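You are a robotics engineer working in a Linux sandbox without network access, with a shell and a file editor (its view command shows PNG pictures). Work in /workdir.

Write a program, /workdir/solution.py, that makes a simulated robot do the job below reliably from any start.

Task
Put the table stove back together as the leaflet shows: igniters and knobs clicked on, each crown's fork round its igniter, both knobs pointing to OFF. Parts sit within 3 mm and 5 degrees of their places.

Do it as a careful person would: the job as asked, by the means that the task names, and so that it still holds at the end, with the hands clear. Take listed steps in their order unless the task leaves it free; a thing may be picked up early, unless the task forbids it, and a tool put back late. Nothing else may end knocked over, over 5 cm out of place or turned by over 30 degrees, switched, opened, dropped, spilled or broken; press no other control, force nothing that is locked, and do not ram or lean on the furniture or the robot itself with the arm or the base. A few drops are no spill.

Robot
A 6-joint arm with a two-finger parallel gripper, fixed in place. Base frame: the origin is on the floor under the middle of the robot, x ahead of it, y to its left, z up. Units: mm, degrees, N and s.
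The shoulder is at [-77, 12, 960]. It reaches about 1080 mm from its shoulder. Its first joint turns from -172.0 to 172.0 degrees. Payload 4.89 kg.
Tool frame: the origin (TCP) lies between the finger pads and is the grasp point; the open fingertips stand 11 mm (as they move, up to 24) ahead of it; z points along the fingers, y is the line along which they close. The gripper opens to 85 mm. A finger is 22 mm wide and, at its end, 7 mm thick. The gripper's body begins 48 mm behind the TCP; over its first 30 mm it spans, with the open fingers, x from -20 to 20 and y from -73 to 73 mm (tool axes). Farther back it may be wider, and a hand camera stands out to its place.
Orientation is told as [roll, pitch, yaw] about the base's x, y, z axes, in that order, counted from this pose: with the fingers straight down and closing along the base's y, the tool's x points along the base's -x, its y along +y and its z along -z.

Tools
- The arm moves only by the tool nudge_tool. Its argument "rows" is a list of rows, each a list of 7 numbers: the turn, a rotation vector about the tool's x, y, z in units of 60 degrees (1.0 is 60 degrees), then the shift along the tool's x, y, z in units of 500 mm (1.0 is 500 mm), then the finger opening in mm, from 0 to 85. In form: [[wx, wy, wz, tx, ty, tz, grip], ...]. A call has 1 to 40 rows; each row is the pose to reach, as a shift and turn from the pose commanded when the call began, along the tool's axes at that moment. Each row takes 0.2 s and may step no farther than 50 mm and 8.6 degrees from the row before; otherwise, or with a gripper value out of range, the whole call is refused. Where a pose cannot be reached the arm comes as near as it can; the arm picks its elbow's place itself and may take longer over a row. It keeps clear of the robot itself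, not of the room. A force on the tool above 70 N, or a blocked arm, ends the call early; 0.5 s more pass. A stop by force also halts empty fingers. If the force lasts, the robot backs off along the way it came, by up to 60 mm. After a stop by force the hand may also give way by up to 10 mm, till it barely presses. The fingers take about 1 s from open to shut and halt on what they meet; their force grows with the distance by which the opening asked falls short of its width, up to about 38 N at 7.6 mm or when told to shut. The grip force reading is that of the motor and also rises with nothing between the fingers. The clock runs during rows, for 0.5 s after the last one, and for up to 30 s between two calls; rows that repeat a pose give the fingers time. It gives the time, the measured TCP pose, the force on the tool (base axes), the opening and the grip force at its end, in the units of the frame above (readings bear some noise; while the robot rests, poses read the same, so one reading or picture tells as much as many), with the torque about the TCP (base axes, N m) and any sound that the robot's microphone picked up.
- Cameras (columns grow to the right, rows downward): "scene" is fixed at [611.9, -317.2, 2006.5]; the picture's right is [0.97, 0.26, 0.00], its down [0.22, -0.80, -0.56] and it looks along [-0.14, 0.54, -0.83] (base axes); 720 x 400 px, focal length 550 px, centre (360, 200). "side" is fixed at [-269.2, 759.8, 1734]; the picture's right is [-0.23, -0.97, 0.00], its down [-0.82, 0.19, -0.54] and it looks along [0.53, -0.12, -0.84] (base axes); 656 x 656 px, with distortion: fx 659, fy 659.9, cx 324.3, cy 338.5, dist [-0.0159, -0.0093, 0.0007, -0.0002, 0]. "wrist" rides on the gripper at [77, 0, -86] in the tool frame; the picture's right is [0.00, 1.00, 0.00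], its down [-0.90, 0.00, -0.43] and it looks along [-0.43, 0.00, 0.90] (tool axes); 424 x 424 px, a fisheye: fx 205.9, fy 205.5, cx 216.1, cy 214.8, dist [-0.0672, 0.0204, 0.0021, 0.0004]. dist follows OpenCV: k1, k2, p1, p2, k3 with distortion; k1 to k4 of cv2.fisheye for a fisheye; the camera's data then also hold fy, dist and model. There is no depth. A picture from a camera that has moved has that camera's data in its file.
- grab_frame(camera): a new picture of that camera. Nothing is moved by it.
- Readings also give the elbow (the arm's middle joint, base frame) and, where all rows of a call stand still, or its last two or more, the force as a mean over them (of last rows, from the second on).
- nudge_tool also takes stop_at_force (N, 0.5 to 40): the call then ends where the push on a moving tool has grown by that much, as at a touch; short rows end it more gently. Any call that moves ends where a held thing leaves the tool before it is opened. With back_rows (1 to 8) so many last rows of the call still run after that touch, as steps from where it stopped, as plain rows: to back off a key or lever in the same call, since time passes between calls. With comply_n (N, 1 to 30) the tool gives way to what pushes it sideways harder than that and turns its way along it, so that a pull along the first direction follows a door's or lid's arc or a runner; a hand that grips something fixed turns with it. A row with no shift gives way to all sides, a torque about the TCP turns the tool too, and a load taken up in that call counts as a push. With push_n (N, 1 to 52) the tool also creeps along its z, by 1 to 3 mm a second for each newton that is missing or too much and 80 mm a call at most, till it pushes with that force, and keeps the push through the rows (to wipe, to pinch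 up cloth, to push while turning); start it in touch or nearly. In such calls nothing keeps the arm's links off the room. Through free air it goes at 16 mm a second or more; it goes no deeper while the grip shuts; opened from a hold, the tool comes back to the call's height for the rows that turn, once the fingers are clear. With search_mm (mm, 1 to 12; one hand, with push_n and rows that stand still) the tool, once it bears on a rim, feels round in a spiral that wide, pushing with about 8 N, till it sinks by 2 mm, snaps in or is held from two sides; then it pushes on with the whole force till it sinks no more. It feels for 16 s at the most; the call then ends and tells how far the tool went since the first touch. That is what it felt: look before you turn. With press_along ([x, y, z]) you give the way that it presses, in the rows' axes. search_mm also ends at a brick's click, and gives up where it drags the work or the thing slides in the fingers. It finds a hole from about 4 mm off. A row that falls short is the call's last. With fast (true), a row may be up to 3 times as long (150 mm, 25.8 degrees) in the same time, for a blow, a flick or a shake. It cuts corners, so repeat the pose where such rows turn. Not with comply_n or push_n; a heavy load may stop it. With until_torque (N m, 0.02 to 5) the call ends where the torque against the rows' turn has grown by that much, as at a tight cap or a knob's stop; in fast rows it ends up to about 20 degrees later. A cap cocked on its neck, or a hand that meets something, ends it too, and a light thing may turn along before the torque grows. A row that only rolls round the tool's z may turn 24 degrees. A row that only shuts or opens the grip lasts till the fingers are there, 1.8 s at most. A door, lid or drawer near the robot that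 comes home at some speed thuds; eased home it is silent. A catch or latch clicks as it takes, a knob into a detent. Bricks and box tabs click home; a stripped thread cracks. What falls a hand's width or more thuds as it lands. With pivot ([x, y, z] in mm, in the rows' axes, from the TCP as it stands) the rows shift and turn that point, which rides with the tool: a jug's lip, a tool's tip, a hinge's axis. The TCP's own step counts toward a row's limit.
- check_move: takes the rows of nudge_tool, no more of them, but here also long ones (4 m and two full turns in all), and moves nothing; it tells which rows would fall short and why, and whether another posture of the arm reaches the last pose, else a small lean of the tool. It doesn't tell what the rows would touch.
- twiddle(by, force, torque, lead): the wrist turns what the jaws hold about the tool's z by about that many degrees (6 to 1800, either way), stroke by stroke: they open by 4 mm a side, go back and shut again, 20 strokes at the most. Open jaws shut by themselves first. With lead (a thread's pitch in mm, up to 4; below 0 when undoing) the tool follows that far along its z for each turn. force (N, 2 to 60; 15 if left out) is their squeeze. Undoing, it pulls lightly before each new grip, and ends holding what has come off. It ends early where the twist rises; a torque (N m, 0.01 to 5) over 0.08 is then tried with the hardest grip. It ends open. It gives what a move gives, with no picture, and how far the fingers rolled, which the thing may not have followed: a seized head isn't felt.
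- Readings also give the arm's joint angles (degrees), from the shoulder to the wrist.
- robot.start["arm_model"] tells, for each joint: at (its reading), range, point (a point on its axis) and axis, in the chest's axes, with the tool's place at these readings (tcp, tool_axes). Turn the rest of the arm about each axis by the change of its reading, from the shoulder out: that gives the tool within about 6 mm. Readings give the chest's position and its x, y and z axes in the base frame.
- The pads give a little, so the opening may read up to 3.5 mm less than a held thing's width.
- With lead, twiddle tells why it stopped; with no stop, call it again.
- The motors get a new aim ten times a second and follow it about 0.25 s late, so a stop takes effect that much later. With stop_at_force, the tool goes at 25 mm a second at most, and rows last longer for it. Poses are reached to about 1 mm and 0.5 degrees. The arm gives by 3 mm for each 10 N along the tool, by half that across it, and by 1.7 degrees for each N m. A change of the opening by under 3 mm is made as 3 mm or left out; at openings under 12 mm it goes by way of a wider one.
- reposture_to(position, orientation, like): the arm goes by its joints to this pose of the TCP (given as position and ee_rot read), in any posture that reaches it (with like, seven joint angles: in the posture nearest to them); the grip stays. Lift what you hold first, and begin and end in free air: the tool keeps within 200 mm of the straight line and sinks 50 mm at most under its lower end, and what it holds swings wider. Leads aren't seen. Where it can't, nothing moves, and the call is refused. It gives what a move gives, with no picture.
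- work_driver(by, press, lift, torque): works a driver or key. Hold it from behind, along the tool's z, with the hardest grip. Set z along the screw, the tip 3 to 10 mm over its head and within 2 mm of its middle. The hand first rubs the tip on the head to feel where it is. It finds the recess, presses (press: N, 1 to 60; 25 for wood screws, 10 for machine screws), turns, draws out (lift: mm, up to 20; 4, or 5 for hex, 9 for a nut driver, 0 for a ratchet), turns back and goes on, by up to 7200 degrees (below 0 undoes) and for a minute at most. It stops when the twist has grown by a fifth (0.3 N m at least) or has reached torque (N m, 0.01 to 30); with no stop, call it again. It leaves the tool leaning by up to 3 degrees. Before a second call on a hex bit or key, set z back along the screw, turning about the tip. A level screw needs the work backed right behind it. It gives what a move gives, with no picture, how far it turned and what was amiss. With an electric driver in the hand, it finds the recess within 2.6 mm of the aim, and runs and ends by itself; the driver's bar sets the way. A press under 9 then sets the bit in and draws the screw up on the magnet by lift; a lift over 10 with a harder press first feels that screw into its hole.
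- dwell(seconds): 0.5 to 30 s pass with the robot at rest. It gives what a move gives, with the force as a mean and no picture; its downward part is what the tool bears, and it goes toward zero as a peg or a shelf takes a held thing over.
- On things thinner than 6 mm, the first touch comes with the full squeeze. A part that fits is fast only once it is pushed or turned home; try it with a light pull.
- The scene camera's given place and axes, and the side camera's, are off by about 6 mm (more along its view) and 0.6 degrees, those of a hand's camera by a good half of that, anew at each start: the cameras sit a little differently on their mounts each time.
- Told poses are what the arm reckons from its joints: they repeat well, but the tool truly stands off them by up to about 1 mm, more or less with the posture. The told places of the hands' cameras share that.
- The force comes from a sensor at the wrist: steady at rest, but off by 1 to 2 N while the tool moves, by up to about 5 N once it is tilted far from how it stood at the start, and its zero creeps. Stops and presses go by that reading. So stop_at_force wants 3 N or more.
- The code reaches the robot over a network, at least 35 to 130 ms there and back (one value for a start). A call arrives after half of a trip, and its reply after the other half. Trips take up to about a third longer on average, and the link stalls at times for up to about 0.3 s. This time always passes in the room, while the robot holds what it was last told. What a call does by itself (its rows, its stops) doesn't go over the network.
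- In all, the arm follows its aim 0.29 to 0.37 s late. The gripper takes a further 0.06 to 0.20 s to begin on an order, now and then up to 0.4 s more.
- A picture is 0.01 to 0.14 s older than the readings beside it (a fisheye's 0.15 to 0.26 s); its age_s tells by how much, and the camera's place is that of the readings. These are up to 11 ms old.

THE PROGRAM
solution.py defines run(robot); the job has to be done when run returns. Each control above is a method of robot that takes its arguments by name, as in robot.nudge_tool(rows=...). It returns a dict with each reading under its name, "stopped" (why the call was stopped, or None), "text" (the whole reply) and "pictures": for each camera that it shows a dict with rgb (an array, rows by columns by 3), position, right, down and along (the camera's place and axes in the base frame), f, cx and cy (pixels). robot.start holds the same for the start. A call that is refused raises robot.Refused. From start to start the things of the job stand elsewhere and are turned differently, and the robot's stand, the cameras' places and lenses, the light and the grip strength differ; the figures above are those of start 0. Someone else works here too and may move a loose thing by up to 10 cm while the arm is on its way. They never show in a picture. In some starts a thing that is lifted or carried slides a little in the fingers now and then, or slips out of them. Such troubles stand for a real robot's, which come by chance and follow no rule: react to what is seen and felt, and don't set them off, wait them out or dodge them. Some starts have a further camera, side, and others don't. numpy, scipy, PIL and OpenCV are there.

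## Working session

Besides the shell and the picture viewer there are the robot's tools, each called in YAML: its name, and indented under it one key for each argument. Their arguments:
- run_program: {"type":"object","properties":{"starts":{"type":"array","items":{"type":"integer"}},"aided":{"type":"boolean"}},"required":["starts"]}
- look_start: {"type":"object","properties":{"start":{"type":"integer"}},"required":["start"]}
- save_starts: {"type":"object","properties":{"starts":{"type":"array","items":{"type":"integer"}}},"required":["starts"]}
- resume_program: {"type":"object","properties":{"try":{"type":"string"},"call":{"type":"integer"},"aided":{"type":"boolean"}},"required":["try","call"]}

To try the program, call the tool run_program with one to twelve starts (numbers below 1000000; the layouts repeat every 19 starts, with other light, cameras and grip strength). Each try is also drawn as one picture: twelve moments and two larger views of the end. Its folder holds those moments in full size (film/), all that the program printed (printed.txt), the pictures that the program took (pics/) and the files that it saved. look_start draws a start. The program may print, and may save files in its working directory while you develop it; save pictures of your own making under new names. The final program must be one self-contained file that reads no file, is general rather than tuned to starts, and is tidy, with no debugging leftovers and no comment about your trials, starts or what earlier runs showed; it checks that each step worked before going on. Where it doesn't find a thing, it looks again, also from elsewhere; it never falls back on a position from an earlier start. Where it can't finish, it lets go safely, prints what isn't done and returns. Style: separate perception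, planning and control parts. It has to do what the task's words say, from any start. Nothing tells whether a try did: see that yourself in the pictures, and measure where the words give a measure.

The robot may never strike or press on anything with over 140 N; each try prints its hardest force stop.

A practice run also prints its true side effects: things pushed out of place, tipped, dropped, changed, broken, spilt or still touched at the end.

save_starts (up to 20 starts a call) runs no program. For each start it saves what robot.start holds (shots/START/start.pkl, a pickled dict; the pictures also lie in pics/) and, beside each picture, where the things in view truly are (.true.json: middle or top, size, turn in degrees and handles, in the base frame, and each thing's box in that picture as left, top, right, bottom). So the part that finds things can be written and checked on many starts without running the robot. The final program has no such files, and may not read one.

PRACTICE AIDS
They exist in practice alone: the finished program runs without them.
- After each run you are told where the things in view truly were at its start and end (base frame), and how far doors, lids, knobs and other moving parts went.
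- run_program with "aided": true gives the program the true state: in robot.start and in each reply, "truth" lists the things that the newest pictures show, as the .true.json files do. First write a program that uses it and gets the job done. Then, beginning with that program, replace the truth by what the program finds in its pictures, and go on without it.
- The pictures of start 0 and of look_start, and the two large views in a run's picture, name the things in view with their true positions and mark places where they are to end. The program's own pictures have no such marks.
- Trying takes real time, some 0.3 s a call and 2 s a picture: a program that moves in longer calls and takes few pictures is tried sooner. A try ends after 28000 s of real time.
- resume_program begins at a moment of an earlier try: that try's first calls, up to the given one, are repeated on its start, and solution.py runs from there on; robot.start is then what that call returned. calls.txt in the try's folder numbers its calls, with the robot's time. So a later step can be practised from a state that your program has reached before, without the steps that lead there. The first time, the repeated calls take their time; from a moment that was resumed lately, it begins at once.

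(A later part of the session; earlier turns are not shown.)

View /workdir/tmp/a.png

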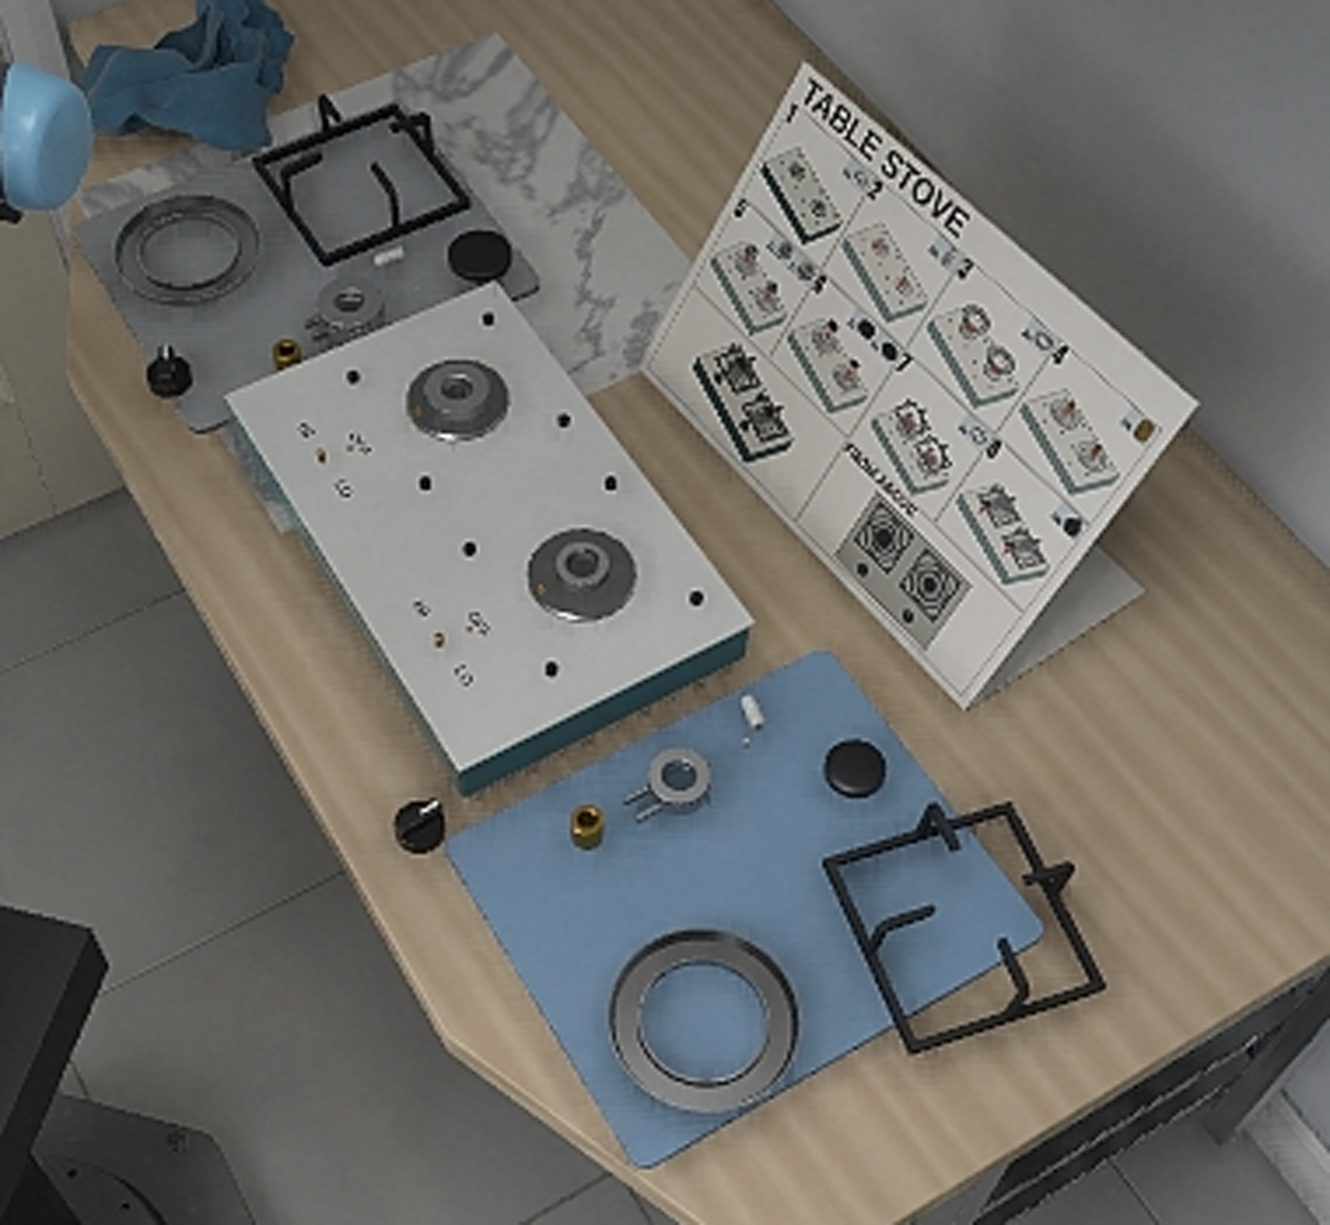

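View /workdir/tmp/b.png

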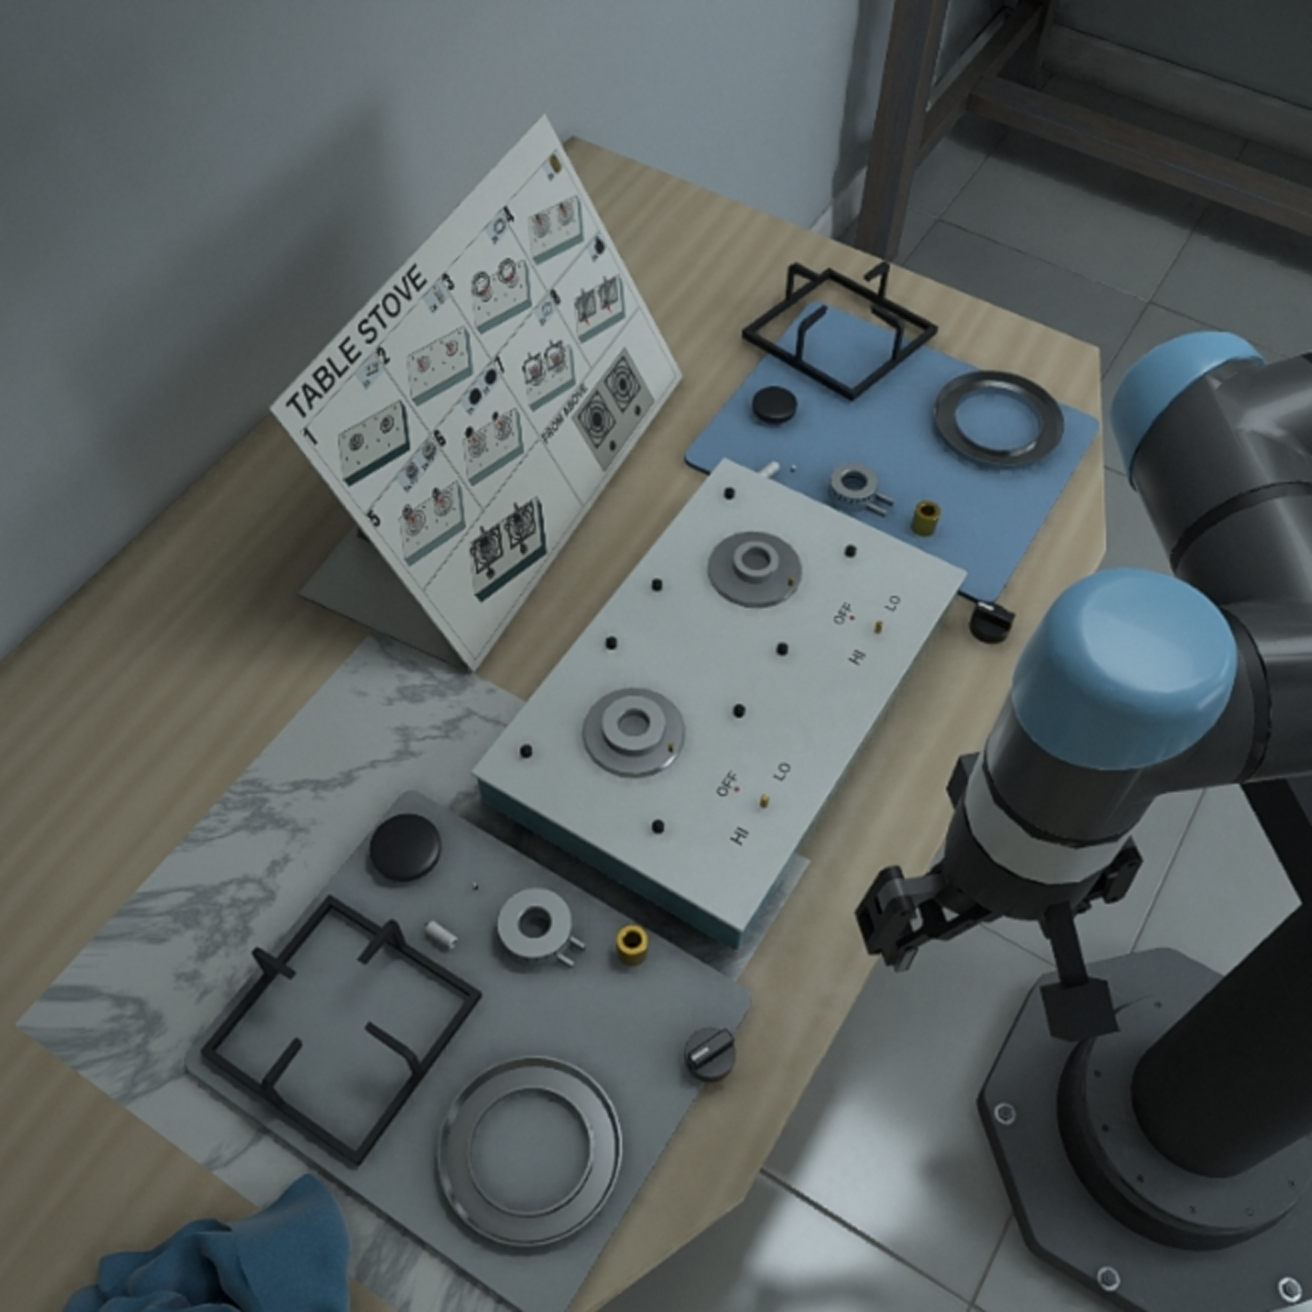

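```bash
cd /workdir; sed -n 119,330p tmp/truth.txt | sed 's/\.0//g; s/ {}//'
python3 -c "
import cv2,numpy as np
for k in range(0,19,6):
    ims=[cv2.imread(f'shots/{s}/pics/000_scene.png') for s in range(k,min(k+6,19))]
    print([i.shape for i in ims])
    ims=[cv2.resize(i,(720,400)) for i in ims]
    while len(ims)<6: ims.append(ims[0]*0)
    cv2.imwrite(f'tmp/sc{k}.png',np.vstack([np.hstack(ims[i:i+2]) for i in (0,2,4)]))
"; for s in $(seq 0 18); do cat shots/$s/pics/000_scene.json; echo; done;  for s in $(seq 0 18); do cat shots/$s/pics/000_wrist.json; echo; done
```

```text
   blue drying board [653, 229, 748] [280, 340, 16] -45 0 [740, 756]
   drip ring [44, 709, 754] [132, 132, 12] -45 0 [748, 760]
   drip ring [615, 86, 754] [132, 132, 12] -162 0 [748, 760]
   igniter [260, 660, 753] [11, 11, 29] 45 90 [748, 759]
   igniter [685, 383, 753] [11, 11, 29] 5 90 [747, 760]
   large burner cap [315, 762, 756] [58, 58, 16] 65 0 [748, 763]
   large burner crown [205, 672, 758] [58, 70, 21] -45 0 [748, 769]
   mixer tube [154, 621, 761] [24, 24, 26] -45 0 [748, 774]
   mixer tube [496, 244, 761] [24, 24, 26] 112 0 [748, 774]
   pan support [192, 863, 777] [150, 150, 58] 42 0 [748, 806]
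   pan support [827, 322, 775] [150, 150, 58] -139 5 [740, 811]
   small burner cap [656, 443, 752] [46, 46, 16] 110 27 [731, 773]
   small burner crown [585, 288, 758] [46, 64, 21] -45 0 [748, 769]
   stove knob [109, 542, 761] [38, 38, 27] 99 0 [748, 775]
   stove knob [476, 168, 761] [38, 38, 27] -148 0 [748, 775]
   table stove [387, 472, 778] [404, 254, 77] -45 0 [740, 817]
--- 8
   blue drying board [759, 264, 748] [280, 340, 16] -45 0 [740, 756]
   drip ring [151, 745, 754] [132, 132, 12] -45 0 [748, 760]
   drip ring [730, 165, 754] [132, 132, 12] -45 0 [748, 760]
   igniter [345, 767, 753] [11, 11, 29] 93 90 [748, 759]
   igniter [712, 376, 753] [11, 11, 29] 131 90 [748, 759]
   large burner cap [468, 806, 753] [58, 58, 16] -170 23 [730, 776]
   large burner crown [281, 696, 758] [58, 70, 21] -51 0 [748, 769]
   mixer tube [385, 725, 761] [24, 24, 26] -30 0 [748, 774]
   mixer tube [643, 213, 761] [24, 24, 26] -175 0 [748, 774]
   pan support [273, 867, 777] [150, 150, 58] -45 0 [748, 806]
   pan support [885, 301, 777] [150, 150, 58] -99 0 [748, 806]
   small burner cap [798, 445, 756] [46, 46, 16] 172 0 [748, 763]
   small burner crown [691, 323, 758] [46, 64, 21] -45 0 [748, 769]
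   stove knob [233, 610, 761] [38, 38, 27] 136 0 [748, 775]
   stove knob [559, 229, 761] [38, 38, 27] -92 0 [748, 775]
   table stove [494, 508, 778] [404, 254, 77] -45 0 [740, 817]
--- 9
   drip ring [45, 780, 754] [132, 132, 12] -45 0 [748, 760]
   drip ring [602, 163, 754] [132, 132, 12] -96 0 [748, 760]
   igniter [275, 783, 753] [11, 11, 29] -86 90 [747, 760]
   igniter [587, 422, 753] [11, 11, 29] -26 90 [748, 759]
   large burner cap [344, 859, 753] [58, 58, 16] -177 23 [730, 776]
   large burner crown [205, 742, 758] [58, 70, 21] -45 0 [748, 769]
   mixer tube [154, 692, 761] [24, 24, 26] -45 0 [748, 774]
   mixer tube [536, 310, 761] [24, 24, 26] -45 0 [748, 774]
   pan support [167, 902, 777] [150, 150, 58] -45 0 [748, 806]
   pan support [843, 292, 775] [150, 150, 58] -74 3 [740, 810]
   small burner cap [672, 472, 756] [46, 46, 16] -151 0 [748, 763]
   small burner crown [585, 359, 758] [46, 64, 21] -45 0 [748, 769]
   stove knob [142, 553, 753] [38, 38, 27] -38 0 [740, 767]
   stove knob [511, 262, 761] [38, 38, 27] -131 0 [748, 775]
   table stove [387, 543, 778] [404, 254, 77] -45 0 [740, 817]
--- 10
   drip ring [150, 745, 754] [132, 132, 12] -45 0 [748, 760]
   drip ring [717, 187, 754] [132, 132, 12] -41 0 [748, 760]
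   igniter [315, 605, 745] [11, 11, 29] -113 90 [738, 753]
   igniter [738, 378, 762] [11, 11, 29] -45 0 [748, 777]
   large burner cap [430, 810, 756] [58, 58, 16] 135 0 [748, 763]
   large burner crown [311, 707, 758] [58, 70, 21] -45 0 [748, 769]
   mixer tube [241, 654, 761] [24, 24, 26] 79 0 [748, 774]
   mixer tube [561, 296, 753] [24, 24, 26] -165 0 [740, 766]
   pan support [273, 867, 777] [150, 150, 58] -45 0 [748, 806]
   pan support [902, 394, 775] [150, 150, 58] 35 4 [740, 811]
   small burner cap [763, 451, 756] [46, 46, 16] -9 0 [748, 763]
   small burner crown [691, 323, 758] [46, 64, 21] -45 0 [748, 769]
   stove knob [206, 593, 761] [38, 38, 27] -71 0 [748, 775]
   stove knob [557, 212, 759] [38, 38, 27] -129 20 [739, 779]
   table stove [485, 523, 778] [404, 254, 77] 50 0 [740, 817]
--- 11
   drip ring [186, 780, 754] [132, 132, 12] -45 0 [748, 760]
   drip ring [737, 184, 754] [132, 132, 12] -124 0 [748, 760]
   grey drying board [285, 808, 748] [280, 340, 16] -45 0 [740, 756]
   igniter [399, 788, 762] [11, 11, 29] -45 0 [748, 777]
   igniter [782, 492, 751] [11, 11, 29] 173 63 [738, 765]
   large burner cap [442, 838, 756] [58, 58, 16] -45 0 [748, 763]
   large burner crown [346, 742, 758] [58, 70, 21] -45 0 [748, 769]
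   mixer tube [296, 692, 761] [24, 24, 26] -45 0 [748, 774]
   mixer tube [677, 310, 761] [24, 24, 26] -45 0 [748, 774]
   pan support [308, 902, 777] [150, 150, 58] -45 0 [748, 806]
   pan support [921, 320, 777] [150, 150, 58] -107 0 [748, 806]
   small burner cap [815, 429, 756] [46, 46, 16] -112 0 [748, 763]
   small burner crown [726, 359, 758] [46, 64, 21] -45 0 [748, 769]
   stove knob [247, 651, 761] [38, 38, 27] -80 0 [748, 775]
   stove knob [616, 258, 761] [38, 38, 27] -145 0 [748, 775]
   table stove [529, 543, 778] [404, 254, 77] -45 0 [740, 817]
--- 12
   blue drying board [688, 334, 748] [280, 340, 16] -45 0 [740, 756]
   drip ring [80, 815, 754] [132, 132, 12] -45 0 [748, 760]
   drip ring [633, 209, 754] [132, 132, 12] 44 0 [748, 760]
   igniter [419, 853, 745] [11, 11, 29] 125 90 [739, 752]
   igniter [654, 458, 753] [11, 11, 29] -26 90 [748, 759]
   large burner cap [336, 873, 756] [58, 58, 16] -45 0 [748, 763]
   large burner crown [268, 797, 758] [58, 70, 21] -53 0 [748, 769]
   mixer tube [190, 727, 761] [24, 24, 26] -45 0 [748, 774]
   mixer tube [571, 345, 761] [24, 24, 26] -45 0 [748, 774]
   pan support [249, 990, 777] [150, 150, 58] 35 0 [748, 806]
   pan support [805, 358, 777] [150, 150, 58] 31 0 [748, 806]
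   small burner cap [730, 473, 756] [46, 46, 16] -21 0 [748, 763]
   small burner crown [620, 394, 758] [46, 64, 21] -45 0 [748, 769]
   stove knob [170, 672, 761] [38, 38, 27] 35 0 [748, 775]
   stove knob [530, 297, 761] [38, 38, 27] -10 0 [748, 775]
   table stove [423, 578, 778] [404, 254, 77] -45 0 [740, 817]
--- 13
   blue drying board [688, 264, 748] [280, 340, 16] -45 0 [740, 756]
   drip ring [80, 745, 754] [132, 132, 12] -45 0 [748, 760]
   drip ring [692, 169, 754] [132, 132, 12] -123 0 [748, 760]
   igniter [210, 638, 753] [11, 11, 29] 63 90 [748, 759]
   igniter [686, 452, 753] [11, 11, 29] 119 90 [748, 759]
   large burner cap [364, 827, 756] [58, 58, 16] 41 0 [748, 764]
   large burner crown [240, 707, 758] [58, 70, 21] -45 0 [748, 769]
   mixer tube [265, 780, 761] [24, 24, 26] -27 0 [748, 774]
   mixer tube [572, 265, 761] [24, 24, 26] -177 0 [748, 774]
   pan support [202, 867, 777] [150, 150, 58] -45 0 [748, 806]
   pan support [798, 337, 777] [150, 150, 58] -136 0 [748, 806]
   small burner cap [718, 421, 756] [46, 46, 16] -45 0 [748, 763]
   small burner crown [620, 323, 758] [46, 64, 21] -45 0 [748, 769]
   stove knob [414, 769, 753] [38, 38, 27] 143 0 [740, 767]
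   stove knob [530, 226, 761] [38, 38, 27] -10 0 [748, 775]
   table stove [423, 508, 778] [404, 254, 77] -45 0 [740, 817]
--- 14
   drip ring [115, 709, 754] [132, 132, 12] -45 0 [748, 760]
   drip ring [687, 83, 754] [132, 132, 12] -130 0 [748, 760]
   igniter [281, 609, 753] [11, 11, 29] -54 90 [748, 759]
   igniter [746, 323, 753] [11, 11, 29] 55 90 [748, 759]
   large burner cap [345, 750, 756] [58, 58, 16] -172 0 [748, 763]
   large burner crown [276, 672, 758] [58, 70, 21] -45 0 [748, 769]
   mixer tube [225, 621, 761] [24, 24, 26] -45 0 [748, 774]
   mixer tube [636, 211, 761] [24, 24, 26] -87 0 [748, 774]
   pan support [238, 832, 777] [150, 150, 58] -45 0 [748, 806]
   pan support [915, 235, 775] [150, 150, 58] -24 3 [740, 809]
   small burner cap [716, 380, 756] [46, 46, 16] -140 0 [748, 763]
   small burner crown [655, 288, 758] [46, 64, 21] -45 0 [748, 769]
   stove knob [163, 593, 761] [38, 38, 27] 135 0 [748, 775]
   stove knob [548, 150, 759] [38, 38, 27] 173 20 [737, 781]
   table stove [458, 472, 778] [404, 254, 77] -45 0 [740, 817]
--- 15
   blue drying board [573, -200, 748] [280, 340, 16] -90 0 [740, 756]
   drip ring [483, -250, 754] [132, 132, 12] -90 0 [748, 760]
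   drip ring [483, 570, 754] [132, 132, 12] -90 0 [748, 760]
   igniter [639, -105, 762] [11, 11, 29] -90 0 [748, 777]
   igniter [648, 411, 753] [11, 11, 29] 27 90 [747, 760]
   large burner cap [740, 369, 752] [58, 58, 16] -76 21 [732, 772]
   large burner crown [570, 430, 758] [58, 70, 21] -90 0 [748, 769]
   mixer tube [489, 403, 761] [24, 24, 26] 101 0 [748, 774]
   mixer tube [498, -110, 761] [24, 24, 26] -90 0 [748, 774]
   pan support [711, -267, 777] [150, 150, 58] 101 0 [748, 806]
   pan support [713, 557, 777] [150, 150, 58] 175 0 [748, 806]
   small burner cap [693, -114, 756] [46, 46, 16] 125 0 [748, 763]
   small burner crown [567, -110, 758] [46, 64, 21] -90 0 [748, 769]
   stove knob [388, -67, 758] [38, 38, 27] 35 15 [738, 778]
   stove knob [397, 440, 760] [38, 38, 27] -45 24 [737, 783]
   table stove [558, 160, 778] [404, 254, 77] -90 0 [740, 817]
--- 16
   drip ring [44, 851, 754] [132, 132, 12] -45 0 [748, 760]
   drip ring [587, 255, 754] [132, 132, 12] -139 0 [748, 760]
   igniter [225, 888, 753] [11, 11, 29] -32 90 [748, 759]
   igniter [711, 470, 753] [11, 11, 29] 19 90 [747, 760]
   large burner cap [324, 908, 756] [58, 58, 16] -66 0 [748, 763]
   large burner crown [205, 813, 758] [58, 70, 21] -45 0 [748, 769]
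   mixer tube [154, 762, 761] [24, 24, 26] -45 0 [748, 774]
   mixer tube [536, 381, 761] [24, 24, 26] -45 0 [748, 774]
   pan support [167, 973, 777] [150, 150, 58] -45 0 [748, 806]
   pan support [844, 418, 774] [150, 150, 58] -73 4 [740, 809]
   small burner cap [682, 527, 756] [46, 46, 16] -45 0 [748, 763]
   small burner crown [618, 416, 758] [46, 64, 21] 127 0 [748, 769]
   stove knob [94, 704, 761] [38, 38, 27] 32 0 [748, 775]
   stove knob [562, 455, 761] [38, 38, 27] -39 0 [748, 775]
   table stove [387, 614, 778] [404, 254, 77] -45 0 [740, 817]
--- 17
   drip ring [80, 745, 754] [132, 132, 12] -45 0 [748, 760]
   drip ring [660, 165, 754] [132, 132, 12] -45 0 [748, 760]
   igniter [309, 741, 753] [11, 11, 29] 61 90 [748, 759]
   igniter [686, 299, 753] [11, 11, 29] -173 90 [748, 759]
   large burner cap [336, 803, 756] [58, 58, 16] -45 0 [748, 763]
   large burner crown [240, 707, 758] [58, 70, 21] -45 0 [748, 769]
   mixer tube [157, 683, 761] [24, 24, 26] 10 0 [748, 774]
   mixer tube [571, 274, 761] [24, 24, 26] -45 0 [748, 774]
   pan support [236, 901, 777] [150, 150, 58] 146 0 [748, 806]
   pan support [827, 330, 777] [150, 150, 58] 66 0 [748, 806]
   small burner cap [680, 414, 756] [46, 46, 16] -83 0 [748, 763]
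   small burner crown [620, 323, 758] [46, 64, 21] -45 0 [748, 769]
   stove knob [141, 615, 761] [38, 38, 27] -80 0 [748, 775]
   stove knob [552, 222, 761] [38, 38, 27] -171 0 [748, 775]
   table stove [423, 508, 778] [404, 254, 77] -45 0 [740, 817]
--- 18
   drip ring [162, 805, 754] [132, 132, 12] 126 0 [748, 760]
   drip ring [730, 235, 754] [132, 132, 12] -45 0 [748, 760]
   igniter [343, 847, 753] [11, 11, 29] 73 90 [748, 759]
   igniter [787, 420, 753] [11, 11, 29] 0 90 [746, 761]
   large burner cap [407, 873, 756] [58, 58, 16] -45 0 [748, 763]
   large burner crown [311, 778, 758] [58, 70, 21] -45 0 [748, 769]
   mixer tube [260, 727, 761] [24, 24, 26] -45 0 [748, 774]
   mixer tube [624, 342, 761] [24, 24, 26] 91 0 [748, 774]
   pan support [273, 938, 777] [150, 150, 58] -45 0 [748, 806]
   pan support [922, 372, 776] [150, 150, 58] -176 5 [740, 812]
   small burner cap [766, 552, 752] [46, 46, 16] 160 27 [731, 773]
   small burner crown [691, 394, 758] [46, 64, 21] -45 0 [748, 769]
   stove knob [223, 687, 761] [38, 38, 27] -23 0 [748, 775]
   stove knob [604, 269, 761] [38, 38, 27] -152 0 [748, 775]
   table stove [494, 578, 778] [404, 254, 77] -45 0 [740, 817]
[(400, 720, 3), (400, 720, 3), (400, 720, 3), (400, 720, 3), (400, 720, 3), (400, 720, 3)]
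[(400, 720, 3), (400, 720, 3), (400, 720, 3), (400, 720, 3), (400, 720, 3), (400, 720, 3)]
[(400, 720, 3), (400, 720, 3), (400, 720, 3), (400, 720, 3), (400, 720, 3), (400, 720, 3)]
[(400, 720, 3)]
{"position": [611.9, -317.2, 2006.5], "right": [0.9657, 0.2597, 0.0], "down": [0.2157, -0.8018, -0.5573], "along": [-0.1447, 0.5382, -0.8303], "f": 549.5, "cx": 360.0, "cy": 200.0, "age_s": 0.09}
{"position": [-369.9, 521.5, 1696.4], "right": [-0.0339, -0.9994, 0.0], "down": [-0.8054, 0.0273, -0.5921], "along": [0.5918, -0.0201, -0.8058], "f": 462.2, "cx": 360.0, "cy": 200.0, "age_s": 0.083}
{"position": [-293.9, 516.6, 1640.2], "right": [-0.0188, -0.9998, 0.0], "down": [-0.7659, 0.0144, -0.6428], "along": [0.6427, -0.0121, -0.7661], "f": 453.7, "cx": 360.0, "cy": 200.0, "age_s": 0.069}
{"position": [-352.1, 532.8, 1573.7], "right": [0.0169, -0.9999, 0.0], "down": [-0.6973, -0.0118, -0.7167], "along": [0.7166, 0.0121, -0.6974], "f": 473.9, "cx": 360.0, "cy": 200.0, "age_s": 0.035}
{"position": [798.9, -388.7, 1990.4], "right": [0.9767, 0.2148, 0.0], "down": [0.1718, -0.7811, -0.6004], "along": [-0.129, 0.5863, -0.7997], "f": 549.5, "cx": 360.0, "cy": 200.0, "age_s": 0.091}
{"position": [646.9, -292.8, 1428.7], "right": [0.9914, 0.1308, 0.0], "down": [0.0826, -0.6261, -0.7753], "along": [-0.1014, 0.7687, -0.6316], "f": 419.5, "cx": 360.0, "cy": 200.0, "age_s": 0.13}
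{"position": [510.3, -220.0, 1681.7], "right": [0.9957, 0.0921, 0.0], "down": [0.0748, -0.8084, -0.5838], "along": [-0.0538, 0.5813, -0.8119], "f": 464.0, "cx": 360.0, "cy": 200.0, "age_s": 0.128}
{"position": [-293.8, 541.8, 1715.4], "right": [-0.0134, -0.9999, 0.0], "down": [-0.8129, 0.0109, -0.5823], "along": [0.5822, -0.0078, -0.813], "f": 463.7, "cx": 360.0, "cy": 200.0, "age_s": 0.043}
{"position": [-44.7, 780.6, 1720.5], "right": [-0.478, -0.8784, 0.0], "down": [-0.7469, 0.4064, -0.5263], "along": [0.4623, -0.2515, -0.8503], "f": 372.8, "cx": 360.0, "cy": 200.0, "age_s": 0.1}
{"position": [-410.0, 221.8, 1490.6], "right": [0.3687, -0.9295, 0.0], "down": [-0.5702, -0.2262, -0.7898], "along": [0.7342, 0.2912, -0.6134], "f": 549.5, "cx": 360.0, "cy": 200.0, "age_s": 0.083}
{"position": [-20.6, 781.3, 1719.0], "right": [-0.4372, -0.8994, 0.0], "down": [-0.7738, 0.3761, -0.5097], "along": [0.4584, -0.2228, -0.8604], "f": 378.6, "cx": 360.0, "cy": 200.0, "age_s": 0.092}
{"position": [462.5, -347.7, 1491.0], "right": [0.9898, -0.1428, 0.0], "down": [-0.0922, -0.639, -0.7637], "along": [0.109, 0.7558, -0.6456], "f": 497.9, "cx": 360.0, "cy": 200.0, "age_s": 0.058}
{"position": [-286.6, 433.2, 1686.0], "right": [0.139, -0.9903, 0.0], "down": [-0.7637, -0.1072, -0.6366], "along": [0.6304, 0.0885, -0.7712], "f": 494.7, "cx": 360.0, "cy": 200.0, "age_s": 0.108}
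{"position": [-142.7, 757.8, 1704.0], "right": [-0.4122, -0.9111, 0.0], "down": [-0.7617, 0.3446, -0.5487], "along": [0.4999, -0.2262, -0.836], "f": 374.9, "cx": 360.0, "cy": 200.0, "age_s": 0.1}
{"position": [-389.5, 464.4, 2043.9], "right": [0.0447, -0.999, 0.0], "down": [-0.832, -0.0373, -0.5536], "along": [0.553, 0.0248, -0.8328], "f": 549.5, "cx": 360.0, "cy": 200.0, "age_s": 0.031}
{"position": [153.4, 738.7, 1693.0], "right": [-0.7334, -0.6798, 0.0], "down": [-0.5382, 0.5806, -0.611], "along": [0.4154, -0.4481, -0.7916], "f": 434.3, "cx": 360.0, "cy": 200.0, "age_s": 0.035}
{"position": [813.0, -238.6, 1421.7], "right": [0.9114, 0.4116, 0.0], "down": [0.2448, -0.542, -0.804], "along": [-0.3309, 0.7327, -0.5947], "f": 462.0, "cx": 360.0, "cy": 200.0, "age_s": 0.083}
{"position": [-405.6, 473.4, 1535.9], "right": [0.0442, -0.999, 0.0], "down": [-0.6784, -0.03, -0.734], "along": [0.7333, 0.0324, -0.6791], "f": 509.5, "cx": 360.0, "cy": 200.0, "age_s": 0.125}
{"position": [-160.0, 769.0, 1661.6], "right": [-0.156, -0.9878, 0.0], "down": [-0.8015, 0.1266, -0.5844], "along": [0.5772, -0.0912, -0.8115], "f": 410.4, "cx": 360.0, "cy": 200.0, "age_s": 0.085}
{"position": [-107.1, 503.8, 1112.2], "right": [-0.0031, 1.0, 0.0012], "down": [0.9033, 0.0022, 0.429], "along": [0.429, 0.0024, -0.9033], "f": 205.9, "cx": 216.1, "cy": 214.8, "fy": 205.5, "dist": [-0.0672, 0.0204, 0.0021, 0.0004], "model": "fisheye", "age_s": 0.248}
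{"position": [232.3, 390.2, 1202.0], "right": [-0.0001, 1.0, -0.0011], "down": [0.9027, 0.0006, 0.4303], "along": [0.4303, -0.0009, -0.9027], "f": 205.9, "cx": 216.1, "cy": 214.8, "fy": 205.5, "dist": [-0.0672, 0.0204, 0.0021, 0.0004], "model": "fisheye", "age_s": 0.225}
{"position": [549.5, 116.0, 1179.8], "right": [-0.0017, 1.0, 0.0021], "down": [0.9027, 0.0007, 0.4302], "along": [0.4302, 0.0026, -0.9027], "f": 205.9, "cx": 216.1, "cy": 214.8, "fy": 205.5, "dist": [-0.0672, 0.0204, 0.0021, 0.0004], "model": "fisheye", "age_s": 0.254}
{"position": [490.9, 268.7, 1108.7], "right": [-0.0002, 1.0, -0.0014], "down": [0.9015, 0.0009, 0.4329], "along": [0.4329, -0.0011, -0.9015], "f": 205.9, "cx": 216.1, "cy": 214.8, "fy": 205.5, "dist": [-0.0672, 0.0204, 0.0021, 0.0004], "model": "fisheye", "age_s": 0.253}
{"position": [268.9, 500.1, 1152.3], "right": [-0.0009, 1.0, -0.0002], "down": [0.9027, 0.0009, 0.4302], "along": [0.4302, 0.0001, -0.9027], "f": 205.9, "cx": 216.1, "cy": 214.8, "fy": 205.5, "dist": [-0.0672, 0.0204, 0.0021, 0.0004], "model": "fisheye", "age_s": 0.198}
{"position": [113.4, 470.2, 1122.1], "right": [0.0002, 1.0, 0.0001], "down": [0.9021, -0.0002, 0.4315], "along": [0.4315, -0.0, -0.9021], "f": 205.9, "cx": 216.1, "cy": 214.8, "fy": 205.5, "dist": [-0.0672, 0.0204, 0.0021, 0.0004], "model": "fisheye", "age_s": 0.156}
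{"position": [200.1, 558.7, 1195.0], "right": [-0.0005, 1.0, 0.0007], "down": [0.9023, 0.0001, 0.4312], "along": [0.4312, 0.0009, -0.9023], "f": 205.9, "cx": 216.1, "cy": 214.8, "fy": 205.5, "dist": [-0.0672, 0.0204, 0.0021, 0.0004], "model": "fisheye", "age_s": 0.184}
{"position": [455.9, 122.7, 1110.3], "right": [0.0009, 1.0, 0.0002], "down": [0.9028, -0.0009, 0.43], "along": [0.43, -0.0002, -0.9028], "f": 205.9, "cx": 216.1, "cy": 214.8, "fy": 205.5, "dist": [-0.0672, 0.0204, 0.0021, 0.0004], "model": "fisheye", "age_s": 0.218}
{"position": [487.4, 140.9, 1161.7], "right": [-0.0006, 1.0, -0.002], "down": [0.903, 0.0014, 0.4296], "along": [0.4296, -0.0015, -0.903], "f": 205.9, "cx": 216.1, "cy": 214.8, "fy": 205.5, "dist": [-0.0672, 0.0204, 0.0021, 0.0004], "model": "fisheye", "age_s": 0.168}
{"position": [244.7, 390.4, 1193.3], "right": [-0.0, 1.0, 0.0005], "down": [0.9022, -0.0002, 0.4315], "along": [0.4315, 0.0005, -0.9022], "f": 205.9, "cx": 216.1, "cy": 214.8, "fy": 205.5, "dist": [-0.0672, 0.0204, 0.0021, 0.0004], "model": "fisheye", "age_s": 0.239}
{"position": [191.1, 341.4, 1162.8], "right": [-0.0021, 1.0, 0.0014], "down": [0.902, 0.0012, 0.4319], "along": [0.4319, 0.0022, -0.902], "f": 205.9, "cx": 216.1, "cy": 214.8, "fy": 205.5, "dist": [-0.0672, 0.0204, 0.0021, 0.0004], "model": "fisheye", "age_s": 0.195}
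{"position": [185.4, 529.9, 1143.5], "right": [-0.0, 1.0, -0.0038], "down": [0.9022, 0.0016, 0.4314], "along": [0.4314, -0.0034, -0.9022], "f": 205.9, "cx": 216.1, "cy": 214.8, "fy": 205.5, "dist": [-0.0672, 0.0204, 0.0021, 0.0004], "model": "fisheye", "age_s": 0.218}
{"position": [357.4, 293.2, 1171.5], "right": [-0.0009, 1.0, 0.0015], "down": [0.9022, 0.0001, 0.4312], "along": [0.4312, 0.0018, -0.9022], "f": 205.9, "cx": 216.1, "cy": 214.8, "fy": 205.5, "dist": [-0.0672, 0.0204, 0.0021, 0.0004], "model": "fisheye", "age_s": 0.205}
{"position": [424.1, 73.7, 1187.1], "right": [-0.0003, 1.0, 0.001], "down": [0.9023, -0.0002, 0.4311], "along": [0.4311, 0.0011, -0.9023], "f": 205.9, "cx": 216.1, "cy": 214.8, "fy": 205.5, "dist": [-0.0672, 0.0204, 0.0021, 0.0004], "model": "fisheye", "age_s": 0.186}
{"position": [262.0, 347.6, 1194.5], "right": [-0.0004, 1.0, 0.0003], "down": [0.9028, 0.0002, 0.4299], "along": [0.4299, 0.0005, -0.9028], "f": 205.9, "cx": 216.1, "cy": 214.8, "fy": 205.5, "dist": [-0.0672, 0.0204, 0.0021, 0.0004], "model": "fisheye", "age_s": 0.18}
{"position": [497.2, -268.3, 1137.1], "right": [0.0011, 1.0, -0.0014], "down": [0.9027, -0.0003, 0.4303], "along": [0.4303, -0.0018, -0.9027], "f": 205.9, "cx": 216.1, "cy": 214.8, "fy": 205.5, "dist": [-0.0672, 0.0204, 0.0021, 0.0004], "model": "fisheye", "age_s": 0.193}
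{"position": [198.0, 512.1, 1133.2], "right": [-0.0006, 1.0, -0.0007], "down": [0.9027, 0.0007, 0.4303], "along": [0.4303, -0.0004, -0.9027], "f": 205.9, "cx": 216.1, "cy": 214.8, "fy": 205.5, "dist": [-0.0672, 0.0204, 0.0021, 0.0004], "model": "fisheye", "age_s": 0.164}
{"position": [253.5, 468.4, 1126.8], "right": [-0.0035, 1.0, -0.0002], "down": [0.9029, 0.0031, 0.4297], "along": [0.4297, 0.0012, -0.9029], "f": 205.9, "cx": 216.1, "cy": 214.8, "fy": 205.5, "dist": [-0.0672, 0.0204, 0.0021, 0.0004], "model": "fisheye", "age_s": 0.173}
{"position": [-8.0, 515.1, 1187.4], "right": [0.0001, 1.0, 0.0006], "down": [0.9033, -0.0004, 0.4291], "along": [0.4291, 0.0006, -0.9033], "f": 205.9, "cx": 216.1, "cy": 214.8, "fy": 205.5, "dist": [-0.0672, 0.0204, 0.0021, 0.0004], "model": "fisheye", "age_s": 0.191}
```

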